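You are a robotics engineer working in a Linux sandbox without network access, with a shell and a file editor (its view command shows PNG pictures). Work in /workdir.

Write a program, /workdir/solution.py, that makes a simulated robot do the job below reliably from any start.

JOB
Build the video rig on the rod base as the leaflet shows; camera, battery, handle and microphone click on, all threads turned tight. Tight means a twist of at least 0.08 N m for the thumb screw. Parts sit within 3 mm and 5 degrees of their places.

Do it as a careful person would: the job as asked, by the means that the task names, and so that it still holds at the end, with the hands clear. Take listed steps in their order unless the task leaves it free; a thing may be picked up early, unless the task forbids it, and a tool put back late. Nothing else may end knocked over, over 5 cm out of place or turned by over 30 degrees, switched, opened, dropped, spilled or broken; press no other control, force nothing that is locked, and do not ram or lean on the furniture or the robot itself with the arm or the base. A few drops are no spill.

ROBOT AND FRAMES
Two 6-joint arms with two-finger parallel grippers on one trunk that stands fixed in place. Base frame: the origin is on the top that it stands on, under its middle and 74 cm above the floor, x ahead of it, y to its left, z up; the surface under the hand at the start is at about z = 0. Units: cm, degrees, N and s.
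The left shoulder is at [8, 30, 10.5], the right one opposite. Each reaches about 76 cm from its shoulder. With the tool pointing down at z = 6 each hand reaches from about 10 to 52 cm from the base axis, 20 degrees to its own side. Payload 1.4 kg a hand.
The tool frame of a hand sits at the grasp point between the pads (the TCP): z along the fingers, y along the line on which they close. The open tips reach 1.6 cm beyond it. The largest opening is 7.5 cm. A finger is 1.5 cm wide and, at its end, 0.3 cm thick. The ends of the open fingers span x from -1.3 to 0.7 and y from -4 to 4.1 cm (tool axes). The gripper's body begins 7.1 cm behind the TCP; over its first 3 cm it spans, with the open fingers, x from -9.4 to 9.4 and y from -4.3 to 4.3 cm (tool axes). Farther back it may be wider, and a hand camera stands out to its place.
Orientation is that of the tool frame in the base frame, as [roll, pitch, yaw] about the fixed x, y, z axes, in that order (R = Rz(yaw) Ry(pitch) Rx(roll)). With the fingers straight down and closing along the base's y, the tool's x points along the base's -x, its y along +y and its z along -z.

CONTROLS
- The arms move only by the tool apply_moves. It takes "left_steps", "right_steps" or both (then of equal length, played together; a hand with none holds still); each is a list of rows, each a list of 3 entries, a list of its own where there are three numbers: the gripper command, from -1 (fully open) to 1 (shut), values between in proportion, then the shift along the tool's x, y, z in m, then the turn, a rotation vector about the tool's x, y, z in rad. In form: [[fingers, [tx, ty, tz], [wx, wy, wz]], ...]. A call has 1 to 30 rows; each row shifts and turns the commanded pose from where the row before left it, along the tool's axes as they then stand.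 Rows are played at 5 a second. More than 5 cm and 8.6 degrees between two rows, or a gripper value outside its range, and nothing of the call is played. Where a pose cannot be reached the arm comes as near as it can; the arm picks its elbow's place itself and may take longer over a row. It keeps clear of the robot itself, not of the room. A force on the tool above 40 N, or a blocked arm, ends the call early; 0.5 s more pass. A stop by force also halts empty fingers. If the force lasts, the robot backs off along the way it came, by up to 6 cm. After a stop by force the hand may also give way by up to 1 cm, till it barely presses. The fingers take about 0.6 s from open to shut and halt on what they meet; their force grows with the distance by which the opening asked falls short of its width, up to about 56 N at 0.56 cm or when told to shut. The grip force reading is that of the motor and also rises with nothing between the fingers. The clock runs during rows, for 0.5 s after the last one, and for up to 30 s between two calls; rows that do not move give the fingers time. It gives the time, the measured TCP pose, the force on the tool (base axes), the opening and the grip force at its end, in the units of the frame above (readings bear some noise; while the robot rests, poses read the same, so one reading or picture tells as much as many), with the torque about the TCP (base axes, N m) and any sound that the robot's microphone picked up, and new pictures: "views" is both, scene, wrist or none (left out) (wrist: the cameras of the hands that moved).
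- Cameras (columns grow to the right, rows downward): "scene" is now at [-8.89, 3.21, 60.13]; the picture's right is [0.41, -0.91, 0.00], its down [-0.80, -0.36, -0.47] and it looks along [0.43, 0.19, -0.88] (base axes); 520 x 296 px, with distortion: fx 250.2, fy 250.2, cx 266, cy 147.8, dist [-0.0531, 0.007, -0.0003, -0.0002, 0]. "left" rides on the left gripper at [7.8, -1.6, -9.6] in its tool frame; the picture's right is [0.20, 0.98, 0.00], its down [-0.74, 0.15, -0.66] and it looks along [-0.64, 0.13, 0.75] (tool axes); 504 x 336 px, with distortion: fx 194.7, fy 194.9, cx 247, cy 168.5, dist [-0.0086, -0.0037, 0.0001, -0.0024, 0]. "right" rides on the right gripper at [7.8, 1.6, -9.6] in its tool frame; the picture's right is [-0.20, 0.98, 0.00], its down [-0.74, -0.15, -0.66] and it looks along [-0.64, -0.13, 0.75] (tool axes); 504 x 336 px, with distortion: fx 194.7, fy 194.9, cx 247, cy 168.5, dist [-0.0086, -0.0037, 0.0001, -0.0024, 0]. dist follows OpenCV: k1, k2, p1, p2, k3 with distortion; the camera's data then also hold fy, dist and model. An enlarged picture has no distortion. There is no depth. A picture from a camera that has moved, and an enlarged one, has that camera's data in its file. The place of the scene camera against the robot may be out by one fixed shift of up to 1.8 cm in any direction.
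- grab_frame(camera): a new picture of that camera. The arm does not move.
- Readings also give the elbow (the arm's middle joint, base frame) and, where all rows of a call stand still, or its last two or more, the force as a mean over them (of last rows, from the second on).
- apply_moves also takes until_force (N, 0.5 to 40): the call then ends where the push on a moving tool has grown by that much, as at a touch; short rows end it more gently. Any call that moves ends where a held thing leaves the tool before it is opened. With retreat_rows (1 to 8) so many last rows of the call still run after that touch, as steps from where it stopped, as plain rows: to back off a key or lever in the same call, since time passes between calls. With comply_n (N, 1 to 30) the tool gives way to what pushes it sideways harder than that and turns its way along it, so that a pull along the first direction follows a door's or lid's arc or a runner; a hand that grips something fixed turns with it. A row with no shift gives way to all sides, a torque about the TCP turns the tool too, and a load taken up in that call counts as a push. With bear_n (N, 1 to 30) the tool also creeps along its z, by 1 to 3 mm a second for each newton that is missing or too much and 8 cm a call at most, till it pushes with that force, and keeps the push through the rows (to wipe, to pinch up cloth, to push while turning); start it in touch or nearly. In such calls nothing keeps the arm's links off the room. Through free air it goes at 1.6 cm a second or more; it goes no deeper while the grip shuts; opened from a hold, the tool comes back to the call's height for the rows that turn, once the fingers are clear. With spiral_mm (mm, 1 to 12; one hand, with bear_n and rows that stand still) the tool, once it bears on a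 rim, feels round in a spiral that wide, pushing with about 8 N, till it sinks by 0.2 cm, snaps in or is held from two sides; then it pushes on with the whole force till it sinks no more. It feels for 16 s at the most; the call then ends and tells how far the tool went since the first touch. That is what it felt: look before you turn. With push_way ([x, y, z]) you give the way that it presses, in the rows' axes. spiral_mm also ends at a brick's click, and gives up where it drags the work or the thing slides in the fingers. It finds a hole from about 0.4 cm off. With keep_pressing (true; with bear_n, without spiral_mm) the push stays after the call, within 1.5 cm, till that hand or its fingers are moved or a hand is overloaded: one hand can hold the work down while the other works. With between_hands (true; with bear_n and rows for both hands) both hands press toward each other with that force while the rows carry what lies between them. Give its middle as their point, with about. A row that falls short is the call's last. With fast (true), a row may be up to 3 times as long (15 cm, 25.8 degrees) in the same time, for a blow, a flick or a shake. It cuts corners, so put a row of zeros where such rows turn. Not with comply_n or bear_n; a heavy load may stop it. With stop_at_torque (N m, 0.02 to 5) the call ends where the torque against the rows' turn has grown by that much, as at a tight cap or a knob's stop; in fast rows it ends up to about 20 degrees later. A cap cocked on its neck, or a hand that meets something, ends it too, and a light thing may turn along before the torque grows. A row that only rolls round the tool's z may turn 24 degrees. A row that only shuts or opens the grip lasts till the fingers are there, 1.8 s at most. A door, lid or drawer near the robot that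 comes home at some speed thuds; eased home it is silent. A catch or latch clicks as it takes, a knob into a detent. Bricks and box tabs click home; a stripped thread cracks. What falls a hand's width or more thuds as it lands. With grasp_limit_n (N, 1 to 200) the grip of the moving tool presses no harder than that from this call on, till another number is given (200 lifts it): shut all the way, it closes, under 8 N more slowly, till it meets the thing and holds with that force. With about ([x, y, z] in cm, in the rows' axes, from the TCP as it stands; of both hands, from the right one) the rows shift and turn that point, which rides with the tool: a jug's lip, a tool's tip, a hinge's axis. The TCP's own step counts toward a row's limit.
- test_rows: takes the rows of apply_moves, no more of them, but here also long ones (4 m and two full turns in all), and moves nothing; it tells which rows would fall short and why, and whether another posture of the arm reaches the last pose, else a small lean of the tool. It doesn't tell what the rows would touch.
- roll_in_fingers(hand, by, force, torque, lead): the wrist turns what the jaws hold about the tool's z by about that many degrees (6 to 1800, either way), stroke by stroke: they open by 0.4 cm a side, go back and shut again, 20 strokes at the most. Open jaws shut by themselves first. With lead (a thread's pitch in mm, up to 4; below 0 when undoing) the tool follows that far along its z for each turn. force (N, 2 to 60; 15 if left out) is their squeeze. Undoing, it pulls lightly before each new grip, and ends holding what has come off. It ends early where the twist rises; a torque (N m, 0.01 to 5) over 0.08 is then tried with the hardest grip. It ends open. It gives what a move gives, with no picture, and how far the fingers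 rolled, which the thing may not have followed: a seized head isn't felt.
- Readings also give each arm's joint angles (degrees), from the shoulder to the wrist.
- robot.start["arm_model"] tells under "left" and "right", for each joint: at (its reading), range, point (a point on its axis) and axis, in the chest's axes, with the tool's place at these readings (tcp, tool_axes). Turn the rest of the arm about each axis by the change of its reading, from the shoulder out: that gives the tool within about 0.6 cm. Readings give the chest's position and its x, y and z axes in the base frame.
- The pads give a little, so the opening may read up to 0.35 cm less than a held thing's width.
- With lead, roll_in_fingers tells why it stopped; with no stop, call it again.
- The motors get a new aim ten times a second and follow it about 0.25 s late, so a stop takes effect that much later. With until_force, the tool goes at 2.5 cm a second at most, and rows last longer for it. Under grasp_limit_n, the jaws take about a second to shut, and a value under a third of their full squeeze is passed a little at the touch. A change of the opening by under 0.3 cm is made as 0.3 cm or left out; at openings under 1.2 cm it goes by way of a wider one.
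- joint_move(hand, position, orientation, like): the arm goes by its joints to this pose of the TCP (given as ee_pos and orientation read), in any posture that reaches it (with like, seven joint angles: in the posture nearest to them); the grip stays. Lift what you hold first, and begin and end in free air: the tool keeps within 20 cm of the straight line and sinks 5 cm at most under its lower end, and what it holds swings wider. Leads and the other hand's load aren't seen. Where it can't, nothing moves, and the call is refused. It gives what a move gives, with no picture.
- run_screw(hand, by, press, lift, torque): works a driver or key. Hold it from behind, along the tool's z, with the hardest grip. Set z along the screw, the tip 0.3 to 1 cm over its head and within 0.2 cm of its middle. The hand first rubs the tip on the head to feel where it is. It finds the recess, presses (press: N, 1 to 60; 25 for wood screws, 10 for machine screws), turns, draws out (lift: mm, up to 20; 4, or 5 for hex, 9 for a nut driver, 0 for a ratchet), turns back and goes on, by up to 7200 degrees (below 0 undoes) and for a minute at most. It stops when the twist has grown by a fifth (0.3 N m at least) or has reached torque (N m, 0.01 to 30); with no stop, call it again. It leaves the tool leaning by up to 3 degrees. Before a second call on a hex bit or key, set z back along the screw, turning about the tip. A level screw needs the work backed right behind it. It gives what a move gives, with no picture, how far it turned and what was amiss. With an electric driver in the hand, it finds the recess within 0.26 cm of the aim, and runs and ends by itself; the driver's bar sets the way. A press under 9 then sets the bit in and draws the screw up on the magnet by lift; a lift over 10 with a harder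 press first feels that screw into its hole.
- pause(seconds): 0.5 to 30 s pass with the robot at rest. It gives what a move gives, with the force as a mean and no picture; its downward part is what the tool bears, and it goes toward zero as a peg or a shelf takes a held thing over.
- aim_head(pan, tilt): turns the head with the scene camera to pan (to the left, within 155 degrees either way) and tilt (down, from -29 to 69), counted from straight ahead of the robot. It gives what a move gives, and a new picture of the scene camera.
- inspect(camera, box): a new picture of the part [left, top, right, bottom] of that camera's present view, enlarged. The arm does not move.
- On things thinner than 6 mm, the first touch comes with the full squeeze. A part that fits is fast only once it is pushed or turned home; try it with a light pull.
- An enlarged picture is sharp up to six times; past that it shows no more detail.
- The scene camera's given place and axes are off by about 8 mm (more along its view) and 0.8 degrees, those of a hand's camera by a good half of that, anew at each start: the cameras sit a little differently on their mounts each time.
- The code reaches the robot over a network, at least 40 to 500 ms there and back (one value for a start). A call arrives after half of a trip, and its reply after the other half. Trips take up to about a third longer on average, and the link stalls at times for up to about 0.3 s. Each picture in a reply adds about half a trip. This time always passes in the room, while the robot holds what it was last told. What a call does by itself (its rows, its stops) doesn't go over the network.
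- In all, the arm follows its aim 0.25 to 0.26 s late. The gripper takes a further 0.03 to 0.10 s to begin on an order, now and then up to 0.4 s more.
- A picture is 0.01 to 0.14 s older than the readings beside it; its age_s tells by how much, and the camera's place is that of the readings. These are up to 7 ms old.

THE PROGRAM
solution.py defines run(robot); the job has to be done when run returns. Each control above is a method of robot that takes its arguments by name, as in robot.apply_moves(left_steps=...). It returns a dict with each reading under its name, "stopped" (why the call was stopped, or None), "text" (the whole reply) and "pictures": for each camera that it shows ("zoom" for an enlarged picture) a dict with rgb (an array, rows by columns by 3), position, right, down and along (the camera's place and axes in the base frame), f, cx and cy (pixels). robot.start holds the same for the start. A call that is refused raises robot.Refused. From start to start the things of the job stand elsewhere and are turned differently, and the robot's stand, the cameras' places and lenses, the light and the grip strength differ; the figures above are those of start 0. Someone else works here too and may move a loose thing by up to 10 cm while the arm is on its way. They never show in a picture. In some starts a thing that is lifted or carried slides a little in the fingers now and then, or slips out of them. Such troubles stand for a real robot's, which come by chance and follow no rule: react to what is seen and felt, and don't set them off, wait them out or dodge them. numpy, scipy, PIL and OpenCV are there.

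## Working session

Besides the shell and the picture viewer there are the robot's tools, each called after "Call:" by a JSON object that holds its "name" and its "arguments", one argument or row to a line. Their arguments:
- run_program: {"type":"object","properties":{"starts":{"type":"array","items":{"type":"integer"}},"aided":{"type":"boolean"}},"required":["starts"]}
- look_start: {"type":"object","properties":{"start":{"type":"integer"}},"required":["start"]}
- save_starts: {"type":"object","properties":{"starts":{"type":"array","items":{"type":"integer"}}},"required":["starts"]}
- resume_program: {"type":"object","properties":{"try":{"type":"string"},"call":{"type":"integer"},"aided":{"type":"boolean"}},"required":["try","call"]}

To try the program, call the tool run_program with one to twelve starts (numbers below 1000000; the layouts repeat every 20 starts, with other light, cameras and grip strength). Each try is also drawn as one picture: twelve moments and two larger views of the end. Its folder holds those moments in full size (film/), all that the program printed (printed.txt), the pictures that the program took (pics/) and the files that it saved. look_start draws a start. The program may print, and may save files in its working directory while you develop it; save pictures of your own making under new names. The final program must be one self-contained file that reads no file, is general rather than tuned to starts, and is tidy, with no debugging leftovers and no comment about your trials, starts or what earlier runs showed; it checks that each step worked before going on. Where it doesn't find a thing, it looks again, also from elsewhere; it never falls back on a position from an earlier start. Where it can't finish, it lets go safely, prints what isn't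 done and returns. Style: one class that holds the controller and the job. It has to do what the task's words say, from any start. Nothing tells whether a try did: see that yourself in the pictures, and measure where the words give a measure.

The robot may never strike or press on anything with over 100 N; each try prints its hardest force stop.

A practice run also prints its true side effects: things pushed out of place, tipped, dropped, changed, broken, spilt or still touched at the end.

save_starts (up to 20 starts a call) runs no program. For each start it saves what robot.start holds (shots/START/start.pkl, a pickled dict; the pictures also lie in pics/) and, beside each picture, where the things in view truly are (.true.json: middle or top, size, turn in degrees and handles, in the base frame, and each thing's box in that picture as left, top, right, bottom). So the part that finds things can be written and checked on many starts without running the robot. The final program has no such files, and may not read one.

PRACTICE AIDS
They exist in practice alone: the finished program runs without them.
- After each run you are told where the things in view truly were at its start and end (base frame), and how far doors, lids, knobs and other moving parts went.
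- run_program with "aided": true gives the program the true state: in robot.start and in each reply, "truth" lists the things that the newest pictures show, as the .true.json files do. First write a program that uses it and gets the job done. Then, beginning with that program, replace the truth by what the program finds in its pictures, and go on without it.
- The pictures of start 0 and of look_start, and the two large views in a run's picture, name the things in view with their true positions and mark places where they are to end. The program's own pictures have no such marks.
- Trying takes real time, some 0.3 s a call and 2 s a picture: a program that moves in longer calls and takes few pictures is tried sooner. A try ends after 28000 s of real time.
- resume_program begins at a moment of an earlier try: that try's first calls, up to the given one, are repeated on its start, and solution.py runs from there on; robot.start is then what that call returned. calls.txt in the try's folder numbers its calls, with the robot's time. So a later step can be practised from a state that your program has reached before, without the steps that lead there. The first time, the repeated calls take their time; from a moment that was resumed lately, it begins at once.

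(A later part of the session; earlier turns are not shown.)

View /tmp/ov.png

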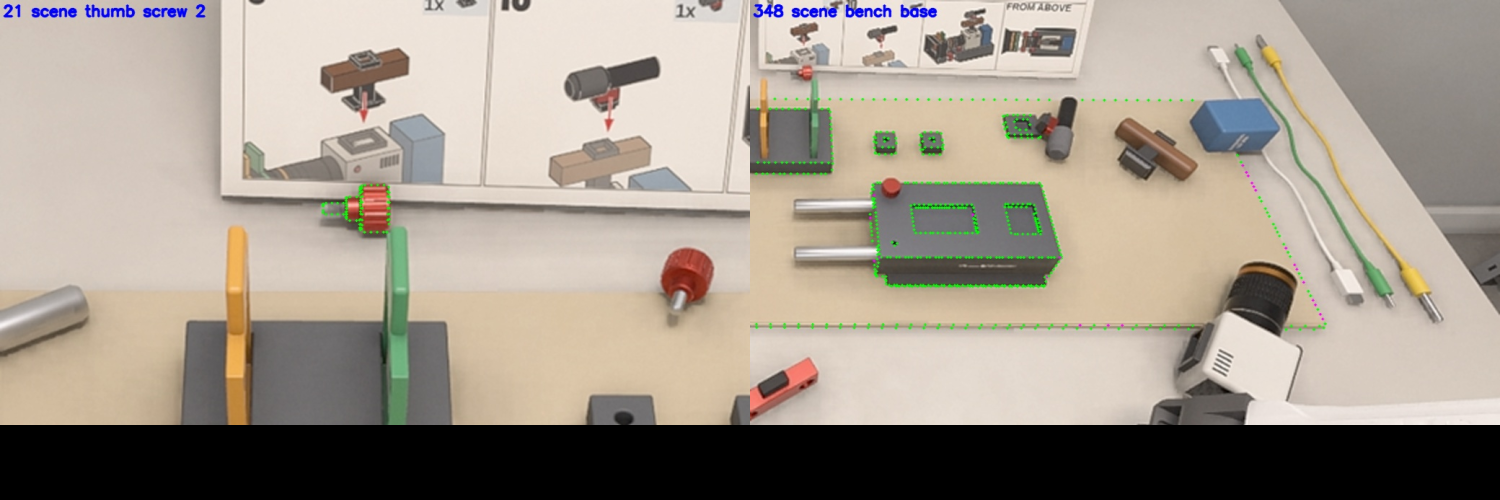

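```bash
cd /workdir; wc -l src/*; cat src/a_geo.py
```

```text
   479 src/a_geo.py
   163 src/b_arm.py
   257 src/c_parts.py
   390 src/d_belief.py
   184 src/e_move.py
   197 src/f_plan.py
   263 src/g_hands.py
   222 src/h_job.py
  2155 total
import itertools
from types import SimpleNamespace

import cv2
import numpy as np
from scipy.sparse import csr_matrix
from scipy.sparse.csgraph import dijkstra
from scipy.spatial import ConvexHull
from scipy.spatial.distance import cdist
from scipy.spatial.transform import Rotation

X, Y, Z = np.eye(3)

# Brightness, redness and blueness (logarithms, with the board as the reference), then their spreads.
PALETTE = {"board": (-0.05, 0.075, -0.19, 0.25, 0.04, 0.06), "table": (0.08, 0, -0.03, 0.08, 0.03, 0.04),
           "white": (0.25, 0, 0, 0.25, 0.04, 0.06), "steel": (-0.2, 0, 0, 0.45, 0.05, 0.07),
           "foam": (-0.7, 0, 0.02, 0.25, 0.05, 0.07),
           "dark": (-1.1, 0, -0.02, 0.4, 0.07, 0.1), "black": (-1.6, 0, 0, 0.5, 0.08, 0.1),
           "red": (-1, 1.05, -0.23, 0.5, 0.3, 0.15), "orange": (-0.5, 0.38, -0.8, 0.45, 0.12, 0.3),
           "green": (-0.8, -0.55, -0.35, 0.45, 0.2, 0.15), "blue": (-0.5, -0.41, 0.35, 0.4, 0.12, 0.12),
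           "brown": (-0.7, 0.35, -0.31, 0.35, 0.08, 0.1)}
COLOURS = list(PALETTE)
LOOK_ALIKES = [("white", "steel"), ("foam", "dark", "black", "steel"), ("red", "brown"), ("orange", "brown"),
               ("brown", "red", "orange"), ("green",), ("blue",)]


# ---------------------------------------------------------------- rigid motions

def unit(v):
    return v / (np.linalg.norm(v, axis=-1, keepdims=True) + 1e-12)


def turn(axis, angle):
    """Rotation matrices about a coordinate axis (0, 1 or 2), in radians."""
    angle = np.asarray(angle, float)
    i, j = (axis + 1) % 3, (axis + 2) % 3
    out = np.zeros(angle.shape + (3, 3))
    out[..., axis, axis] = 1
    out[..., i, i] = out[..., j, j] = np.cos(angle)
    out[..., j, i] = np.sin(angle)
    out[..., i, j] = -np.sin(angle)
    return out


def frame(position=(0, 0, 0), axes=np.eye(3)):
    position, axes = np.asarray(position, float), np.asarray(axes, float)
    out = np.zeros(np.broadcast_shapes(position.shape[:-1], axes.shape[:-2]) + (4, 4))
    out[..., :3, :3], out[..., :3, 3], out[..., 3, 3] = axes, position, 1
    return out


def inverse(pose):
    back = np.swapaxes(pose[..., :3, :3], -1, -2)
    return frame(-(back @ pose[..., :3, 3:])[..., 0], back)


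def carry(pose, points):
    """Points (n, 3) taken through one pose or a stack of poses."""
    return points @ np.swapaxes(pose[..., :3, :3], -1, -2) + pose[..., None, :3, 3]


def shifted(pose, by):
    return frame(pose[..., :3, 3] + by, pose[..., :3, :3])


def from_twist(twist):
    return frame(twist[..., :3], Rotation.from_rotvec(twist[..., 3:]).as_matrix())


def to_twist(pose):
    return np.concatenate([pose[..., :3, 3], Rotation.from_matrix(pose[..., :3, :3]).as_rotvec()], -1)


def apart(a, b):
    """The distance in cm and the angle in degrees between poses."""
    cosine = (np.sum(a[..., :3, :3] * b[..., :3, :3], (-1, -2)) - 1) / 2
    return np.linalg.norm(a[..., :3, 3] - b[..., :3, 3], axis=-1), np.degrees(np.arccos(np.clip(cosine, -1, 1)))


def adjoint(pose):
    out = np.zeros((6, 6))
    out[:3, :3] = out[3:, 3:] = pose[:3, :3]
    out[:3, 3:] = np.cross(pose[:3, 3], pose[:3, :3], axis=0)
    return out


def spread(shift, degrees):
    """Covariance of a pose from standard deviations in cm and degrees."""
    return np.diag(np.r_[np.broadcast_to(shift, 3), np.radians(np.broadcast_to(degrees, 3))] ** 2)


# ---------------------------------------------------------------- shapes

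def solid(points, colour, rounding=0.0, rings=()):
    """A convex solid, grown by a rounding radius, with the rims of its holes as rings."""
    points = np.asarray(points, float)
    hull = ConvexHull(points)
    normals = hull.equations[:, :3]
    edges = []
    for face, (corners, others) in enumerate(zip(hull.simplices, hull.neighbors)):
        for k, other in enumerate(others):
            bend = normals[face] @ normals[other]
            if other > face and bend < 0.9999:
                a, b = points[np.delete(corners, k)]
                edges.append((a, b, normals[face], normals[other], bend < 0.8 and rounding < 0.3, rounding))
    for ring, normal in rings:
        edges += [(a, b, normal, normal, True, 0.0) for a, b in zip(ring, np.roll(ring, -1, 0))]
    planes = hull.equations[np.unique(hull.equations.round(4) + 0.0, axis=0, return_index=True)[1]]
    middle = (points.min(0) + points.max(0)) / 2
    return SimpleNamespace(points=points, colour=colour, rounding=rounding, edges=edges,
                           faces=points[hull.simplices], face_normals=normals,
                           normals=planes[:, :3], offsets=rounding - planes[:, 3], middle=middle,
                           half=np.ptp(points, axis=0) / 2 + rounding,
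                           radius=np.linalg.norm(points - middle, axis=1).max() + rounding)


def corners(xs, ys, zs):
    return np.array(list(itertools.product(*[np.atleast_1d(s) for s in (xs, ys, zs)])), float)


def both(half, middle=0.0):
    return middle - half, middle + half


def box(xs, ys, zs, colour, rounding=0.0, rings=()):
    inner = [(low + rounding, high - rounding) for low, high in (xs, ys, zs)]
    return solid(corners(*inner), colour, rounding, rings)


def circle(middle, radius, axis, sides=24):
    angle = (np.arange(sides) + 0.5) * 2 * np.pi / sides
    u, v = np.eye(3)[(axis + 1) % 3], np.eye(3)[(axis + 2) % 3]
    return np.asarray(middle) + 1.003 * radius * (np.outer(np.cos(angle), u) + np.outer(np.sin(angle), v))


def drum(axis, profile, colour, middle=(0, 0, 0), rings=()):
    """A solid of revolution from (place along the axis, radius) pairs."""
    points = [circle(np.array(middle) + along * np.eye(3)[axis], radius, axis) for along, radius in profile]
    return solid(np.vstack(points), colour, 0.0, rings)


def rectangle(xs, ys, z):
    return corners(xs, ys, z)[[0, 1, 3, 2]]


def foot(half_x, ys, top, colour, depth=0.6, chamfer=0.3):
    """The chamfered plug under a part that clicks on."""
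    tip = corners(both(half_x - chamfer), (ys[0] + chamfer, ys[1] - chamfer), top - depth)
    return solid(np.vstack([corners(both(half_x), ys, (top - depth + chamfer, top)), tip]), colour)


def shape(solids, step=0.25):
    """Solids joined to one rigid shape, with their edges cut into short pieces."""
    rows = []
    for owner, part in enumerate(solids):
        for a, b, left, right, crease, rounding in part.edges:
            length = np.linalg.norm(b - a)
            count = max(1, round(length / max(step, length / 60)))
            for share in (np.arange(count) + 0.5) / count:
                rows.append(np.r_[a + share * (b - a), (b - a) / length, left, right,
                                  crease, rounding, length / count, owner])
    rows = np.array(rows)
    points = np.vstack([part.points for part in solids])
    middle = (points.min(0) + points.max(0)) / 2
    return SimpleNamespace(solids=solids, points=points, middle=middle, skin=skin(solids), templates={},
                           radius=max(np.linalg.norm(s.points - middle, axis=1).max() + s.rounding for s in solids),
                           at=rows[:, :3], along=rows[:, 3:6], left=rows[:, 6:9], right=rows[:, 9:12],
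                           crease=rows[:, 12] > 0, rounding=rows[:, 13], length=rows[:, 14],
                           owner=rows[:, 15].astype(int))


def skin(solids, count=500):
    """Points spread over the surface of solids, with their normals and colours."""
    faces = np.vstack([part.faces + part.rounding * part.face_normals[:, None] for part in solids])
    normals = np.vstack([part.face_normals for part in solids])
    owner = np.concatenate([np.full(len(part.faces), k) for k, part in enumerate(solids)])
    area = np.linalg.norm(np.cross(faces[:, 1] - faces[:, 0], faces[:, 2] - faces[:, 0]), axis=1)
    weight = np.cumsum(area / np.sqrt(np.bincount(owner, area))[owner])
    face = np.searchsorted(weight, (np.arange(count) + 0.5) / count * weight[-1])
    mix = np.random.default_rng(0).dirichlet(np.ones(3), count)
    return SimpleNamespace(at=np.einsum("ij,ijk->ik", mix, faces[face]), normal=normals[face], owner=owner[face],
                           colour=np.array([COLOURS.index(part.colour) for part in solids])[owner[face]])


def facing(model, eye):
    """The surface points of a model that show well from the eye."""
    spots = select(model.skin, np.sum(unit(eye - model.skin.at) * model.skin.normal, 1) > 0.35)
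    return select(spots, ~hidden(model, eye, spots.at, spots.owner, 0.0))


def hidden(model, eye, points, owner=None, margin=-0.03):
    """Which points the model hides from the eye, all in the model's frame."""
    out = np.zeros(len(points), bool)
    rays = points - eye
    reach = np.linalg.norm(rays, axis=1)
    for index, part in enumerate(model.solids):
        to_middle = part.middle - eye
        ahead = np.clip(rays @ to_middle / reach, 0, reach)
        near = to_middle @ to_middle - 2 * ahead * (rays @ to_middle) / reach + ahead ** 2
        near = (near < (part.radius + margin) ** 2) & ~out
        if owner is not None:
            near &= owner != index
        if not near.any():
            continue
        slope = rays[near] @ part.normals.T
        slope[np.abs(slope) < 1e-9] = 1e-9
        cross = (part.offsets + margin - part.normals @ eye) / slope
        enter = np.where(slope < 0, cross, 0).max(1)
        out[near] = enter < np.where(slope > 0, cross, 1).min(1).clip(max=1)
    return out


def gaps(model, points, radii, cap):
    """The room between balls and a model, in the model's frame, up to a cap."""
    out = np.full(len(points), float(cap))
    for part in model.solids:
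        room = np.linalg.norm(np.maximum(np.abs(points - part.middle) - part.half, 0), axis=1) - radii
        near = np.flatnonzero(room < cap)
        sunk = (points[near] @ part.normals.T - part.offsets).max(1)
        out[near] = np.minimum(out[near], np.where(sunk > 0, np.maximum(room[near], sunk - radii[near]),
                                                   sunk - radii[near]))
    return out


def outline(model, eye):
    """The edge pieces of a model that show from the eye: points, directions and outward sides."""
    to_eye = eye - model.at
    left = np.einsum("ij,ij->i", to_eye, model.left) > model.rounding
    right = np.einsum("ij,ij->i", to_eye, model.right) > model.rounding
    rim = left != right
    keep = np.flatnonzero(rim | (model.crease & left))
    rim, mean = rim[keep], unit(model.left[keep] + model.right[keep])
    side = unit(np.cross(model.along[keep], to_eye[keep]))
    side *= np.where(np.einsum("ij,ij->i", side, mean) < 0, -1, 1)[:, None]
    points = model.at[keep] + model.rounding[keep, None] * np.where(rim[:, None], side, mean)
    seen = ~hidden(model, eye, points, model.owner[keep])
    keep = keep[seen]
    return SimpleNamespace(at=points[seen], along=model.along[keep], side=side[seen], rim=rim[seen],
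                           length=model.length[keep], owner=model.owner[keep])


def select(record, keep):
    return SimpleNamespace(**{key: value[keep] for key, value in vars(record).items()})


# ---------------------------------------------------------------- pictures

def make_view(picture):
    """A picture without lens distortion, with its camera's given pose."""
    rgb, f = np.asarray(picture["rgb"], np.uint8), float(picture["f"])
    centre = np.array([picture["cx"], picture["cy"]], float) - 0.5
    if picture.get("dist") is not None:
        lens = np.array([[f, 0, centre[0]], [0, picture.get("fy", f), centre[1]], [0, 0, 1]])
        plain = np.array([[f, 0, centre[0]], [0, f, centre[1]], [0, 0, 1]])
        grid = cv2.initUndistortRectifyMap(lens, np.asarray(picture["dist"], float), None, plain,
                                           rgb.shape[1::-1], cv2.CV_32FC1)
        rgb = cv2.remap(rgb, *grid, cv2.INTER_CUBIC, borderMode=cv2.BORDER_REPLICATE)
    axes = np.array([picture["right"], picture["down"], picture["along"]], float).T
    return SimpleNamespace(image=rgb.astype(np.float32), f=f, centre=centre, size=np.array(rgb.shape[1::-1]),
                           given=frame(picture["position"], Rotation.from_matrix(axes).as_matrix()),
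                           edge_maps=None, colours=None)


def project(view, points):
    return view.centre + view.f * points[..., :2] / np.maximum(points[..., 2:], 0.5)


def in_picture(view, pixels, border=3):
    return np.all((pixels > border) & (pixels < view.size - 1 - border), -1)


def edge_maps(view):
    """For eight edge directions, each pixel's distance to the nearest such edge."""
    if view.edge_maps is None:
        soft = cv2.GaussianBlur(np.log(view.image + 25), (0, 0), 1.0)
        dx, dy = (cv2.Sobel(soft, cv2.CV_32F, *order) / 8 for order in ((1, 0), (0, 1)))
        best = (dx ** 2 + dy ** 2).argmax(2)[..., None]
        dx, dy = (np.take_along_axis(d, best, 2)[..., 0] for d in (dx, dy))
        edges = cv2.Canny((dx * 1000).astype(np.int16), (dy * 1000).astype(np.int16), 22, 45, L2gradient=True) > 0
        angle = np.arctan2(dy, dx) * 8 / np.pi
        view.edge_maps = np.stack([cv2.distanceTransform(
            np.uint8(~(edges & (np.abs((angle - k + 4) % 8 - 4) < 1))), cv2.DIST_L2, 3) for k in range(8)])
    return view.edge_maps


def pieces_in_view(view, model, pose, blocked=None, most=400):
    """Visible edge pieces of a model at a pose in the camera's frame, evenly thinned."""
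    pieces = outline(model, inverse(pose)[:3, 3])
    points = carry(pose, pieces.at)
    pieces.pixel = project(view, points)
    run = project(view, points + 0.01 * pieces.along @ pose[:3, :3].T) - pieces.pixel
    out = project(view, points + 0.01 * pieces.side @ pose[:3, :3].T) - pieces.pixel
    normal = unit(run[:, ::-1] * [1, -1])
    pieces.normal = normal * np.where(np.sum(normal * out, 1) < 0, -1, 1)[:, None]
    pieces.span = np.linalg.norm(run, axis=1) * 100 * pieces.length
    pieces.depth = points[:, 2]
    keep = in_picture(view, pieces.pixel) & (pieces.depth > 3)
    if blocked is not None and keep.any():
        keep[keep] = ~blocked(points[keep])
    pieces = select(pieces, keep)
    if len(pieces.span):
        total = np.cumsum(pieces.span)
        marks = np.arange(total[0] / 2, total[-1], max(3, total[-1] / most))
        pieces = select(pieces, np.unique(np.searchsorted(total, marks)))
        pieces.span = np.full(len(pieces.at), total[-1] / len(pieces.at))
    return pieces


def edge_candidates(view, pieces, reach):
    """Places and contrasts of the edges met along each piece's normal."""
    steps = np.arange(-reach - 2, reach + 2.5, 1.0)
    along = pieces.normal[:, ::-1] * [1, -1]
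    profile = 0
    for aside in (-2, -1, 0, 1, 2):
        at = (pieces.pixel + aside * along)[:, None] + steps[:, None] * pieces.normal[:, None]
        profile = profile + cv2.remap(view.image, at.astype(np.float32), None, cv2.INTER_LINEAR,
                                      borderMode=cv2.BORDER_REPLICATE) / 5
    change = profile[:, 2:] - profile[:, :-2]
    slope = np.linalg.norm(change, axis=2)
    contrast = np.linalg.norm(change / (profile[:, 2:] + profile[:, :-2] + 50), axis=2)[:, 1:-1]
    before, here, after = slope[:, :-2], slope[:, 1:-1], slope[:, 2:]
    peak = (here > before) & (here >= after)
    place = steps[2:-2] + np.where(peak, 0.5 * (after - before) / np.maximum(2 * here - before - after, 1e-6), 0)
    return place, peak * np.clip((contrast - 0.025) / 0.15, 0, 1)


def pixel_rates(view, pose, pieces):
    """How far each piece moves along its normal for a twist of the model in its own frame."""
    points = carry(pose, pieces.at)
    slant = np.sum(pieces.normal * points[:, :2], 1) / points[:, 2]
    rate = (np.c_[pieces.normal, -slant] * (view.f / points[:, 2:])) @ pose[:3, :3]
    return np.c_[rate, np.cross(pieces.at, rate)]


def coarse_search(view, pieces, pose, cov, rng):
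    """The twist, drawn from the prior, that best lays the pieces on the picture's edges."""
    pieces = select(pieces, np.linspace(0, len(pieces.at) - 1, min(120, len(pieces.at))).astype(int))
    maps = edge_maps(view)
    kind = np.round(np.arctan2(pieces.normal[:, 1], pieces.normal[:, 0]) * 8 / np.pi).astype(int) % 8
    values, vectors = np.linalg.eigh(cov)
    root = vectors * np.sqrt(values.clip(0))
    rates = pixel_rates(view, pose, pieces) @ root
    width = np.sqrt(np.mean(np.sum(rates ** 2, 1)))
    draws = np.vstack([np.zeros(6), 1.3 * rng.standard_normal((1500, 6))])
    for scale in (0.35, 0.22, 0.13, 0.08, 0.05):
        pixels = project(view, carry(pose @ from_twist(draws @ root.T), pieces.at))
        column, row = np.moveaxis(np.clip(pixels + 0.5, 0, view.size - 1).astype(int), -1, 0)
        blur = max(1.5, scale * width)
        score = np.mean(1 / (1 + (maps[kind, row, column] / blur) ** 2), 1) - 0.004 * np.sum(draws ** 2, 1)
        best = draws[np.argsort(-score)[:25]]
        draws = np.vstack([best, np.repeat(best, 24, 0) + 1.3 * scale * rng.standard_normal((600, 6))])
    return root @ best[0]


def track(view, model, pose, cov, rng, blocked=None):
    """Fit a model to a picture from a prior pose in the camera's frame.

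    Gives the pose, the picture's information about it, and the share of edges that were found.
    """
    pieces = pieces_in_view(view, model, pose, blocked)
    if len(pieces.at) < 12:
        return None
    rates = pixel_rates(view, pose, pieces)
    width = np.sqrt(np.mean(np.sum(rates @ cov * rates, 1)))
    twist = coarse_search(view, pieces, pose, cov, rng) if width > 2.5 else np.zeros(6)
    prior = np.linalg.inv(cov + 1e-10 * np.eye(6))
    for blurs in ((np.clip(0.25 * width, 3, 6), 3, 2.2), (2.2, 1.5, 1.1), (1.1, 0.8, 0.8)):
        now = pose @ from_twist(twist)
        pieces = pieces_in_view(view, model, now, blocked)
        if len(pieces.at) < 12:
            return None
        place, contrast = edge_candidates(view, pieces, int(2.5 * blurs[0]) + 3)
        rates = pixel_rates(view, now, pieces)
        slack = 0.02 * view.f / pieces.depth
        noise = (0.4 ** 2 + slack ** 2) * max(1.0, len(slack) / 25)
        step = np.zeros(6)
        for blur in np.repeat(blurs, 2):
            miss = place - (rates @ step)[:, None]
            chance = contrast * np.exp(-0.5 * miss ** 2 / (blur ** 2 + slack ** 2)[:, None])
            total = chance.sum(1)
            found = total / (total + 0.12)
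            error = np.sum(chance * place, 1) / (total + 1e-9)
            weighted = rates.T * (found / noise)
            info, pull = weighted @ rates, weighted @ error
            step = np.linalg.solve(info + prior, pull - prior @ twist)
        twist = to_twist(from_twist(twist) @ from_twist(step))
    return SimpleNamespace(pose=pose @ from_twist(twist), twist=twist, info=info, pull=pull - info @ step,
                           share=float(np.mean(found) / 0.85), count=len(found),
                           support=float(np.sum((found - 0.4) * pieces.span * np.where(pieces.rim, 1, 0.3))),
                           surprise=float(twist @ prior @ twist), pieces=pieces, found=found)


def colour_maps(view):
    """For each colour of the palette, how well each pixel matches it."""
    if view.colours is None:
        level = np.log(cv2.GaussianBlur(view.image, (0, 0), 0.7) / view.board + 0.06) - np.log(1.06)
        level = np.stack([level.mean(2), level[..., 0] - level[..., 1] + 0.075, level[..., 2] - level[..., 1] - 0.19])
        table = np.float32(list(PALETTE.values()))[..., None, None]
        near = np.stack([(1 + np.sum(((level - row[:3]) / row[3:]) ** 2, 0) / 6) ** -3 for row in table])
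        behind = near[0] + 0.04 + np.multiply.outer(np.float32([2 * (name != "white") for name in PALETTE]), near[1])
        view.colours = np.ascontiguousarray(near / (near + behind), np.float32)
    return view.colours


def look_up(view, maps, kinds, points):
    column, row = np.moveaxis(np.clip(project(view, points) + 0.5, 0, view.size - 1).astype(int), -1, 0)
    return maps[kinds, row, column]


def colour_match(view, model, pose, blocked=None):
    """How well the picture shows the model's colours at a pose in the camera's frame."""
    spots = facing(model, inverse(pose)[:3, 3])
    points = carry(pose, spots.at)
    keep = in_picture(view, project(view, points))
    if blocked is not None and keep.any():
        keep[keep] = ~blocked(points[keep])
    return float(look_up(view, colour_maps(view), spots.colour[keep], points[keep]).mean()) if keep.any() else 0.0


def thinned(record, count, weight=None):
    total = np.cumsum(np.ones(len(record.at)) if weight is None else weight)
    return select(record, np.searchsorted(total, (np.arange(count) + 0.5) / count * total[-1]))


def template(model, eye):
    """Some edge pieces and surface points that show from about this eye."""
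    key = tuple(np.round(8 * unit(eye - model.middle))) + (round(2 * np.log(np.linalg.norm(eye - model.middle))),)
    if key not in model.templates:
        pieces = outline(model, eye)
        model.templates[key] = thinned(pieces, 60, pieces.length), thinned(facing(model, eye), 50)
    return model.templates[key]


def lowest(model, axes):
    return min((part.points @ axes[2]).min() - part.rounding for part in model.solids)


def guesses(view, camera, model, key, rests, spots, floor, count):
    """The best resting poses of a model whose key solid lies over one of the spots (n, 2).

    camera is the camera's pose and floor gives the height of the surface under spots.
    """
    back, edges, colours = inverse(camera), edge_maps(view), colour_maps(view)
    anchor, found = model.solids[key].middle, []
    for down in rests:
        tipped = Rotation.align_vectors([-Z], [down])[0].as_matrix()
        places = np.c_[spots, floor(spots) + anchor @ tipped[2] - lowest(model, tipped)]
        seen = carry(back, places)
        near = cv2.dilate(colours[COLOURS.index(model.solids[key].colour)], np.ones((3, 3)),
                          iterations=max(1, int(0.3 * view.f / np.median(seen[:, 2]))))
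        likely = look_up(view, near[None], 0, seen) > 0.65
        places = places[likely & in_picture(view, project(view, seen))]
        cells = np.unique(np.floor(places[:, :2] / 10), axis=0, return_inverse=True)[1].ravel()
        for cell in np.unique(cells):
            here = places[cells == cell]
            middle, seen = here.mean(0), carry(back, here)[:, None]
            blur = max(1.5, 0.25 * view.f / seen[:, 0, 2].mean())
            for yaw in np.linspace(0, 2 * np.pi, int(np.clip(7 * model.radius, 20, 48)), endpoint=False):
                axes = turn(2, yaw) @ tipped
                pieces, patches = template(model, anchor + (camera[:3, 3] - middle) @ axes)
                into = (back[:3, :3] @ axes).T
                points = (pieces.at - anchor) @ into
                run = np.subtract(*project(view, seen.mean(0) + [points + 0.01 * pieces.along @ into, points]))
                kinds = np.round(np.arctan2(run[:, 0], -run[:, 1]) * 8 / np.pi).astype(int) % 8
                score = (np.mean(1 / (1 + (look_up(view, edges, kinds, seen + points) / blur) ** 2), 1)
                         * look_up(view, colours, patches.colour, seen + (patches.at - anchor) @ into).mean(1))
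                found.append((score.max(), frame(here[score.argmax()] - axes @ anchor, axes)))
    best = []
    for score, pose in sorted(found, key=lambda entry: -entry[0]):
        if len(best) < count and all(np.linalg.norm(carry(pose, model.points) - carry(other, model.points), axis=1).max()
                                     > 0.5 * model.radius for _, other in best):
            best.append((score, pose))
    return best


def about_middle(model, pose, shift, degrees):
    """Covariance of a model's own twist from spreads along and about the world's axes at its middle."""
    change = adjoint(frame(model.middle, pose[:3, :3].T))
    return change @ spread(shift, degrees) @ change.T
```

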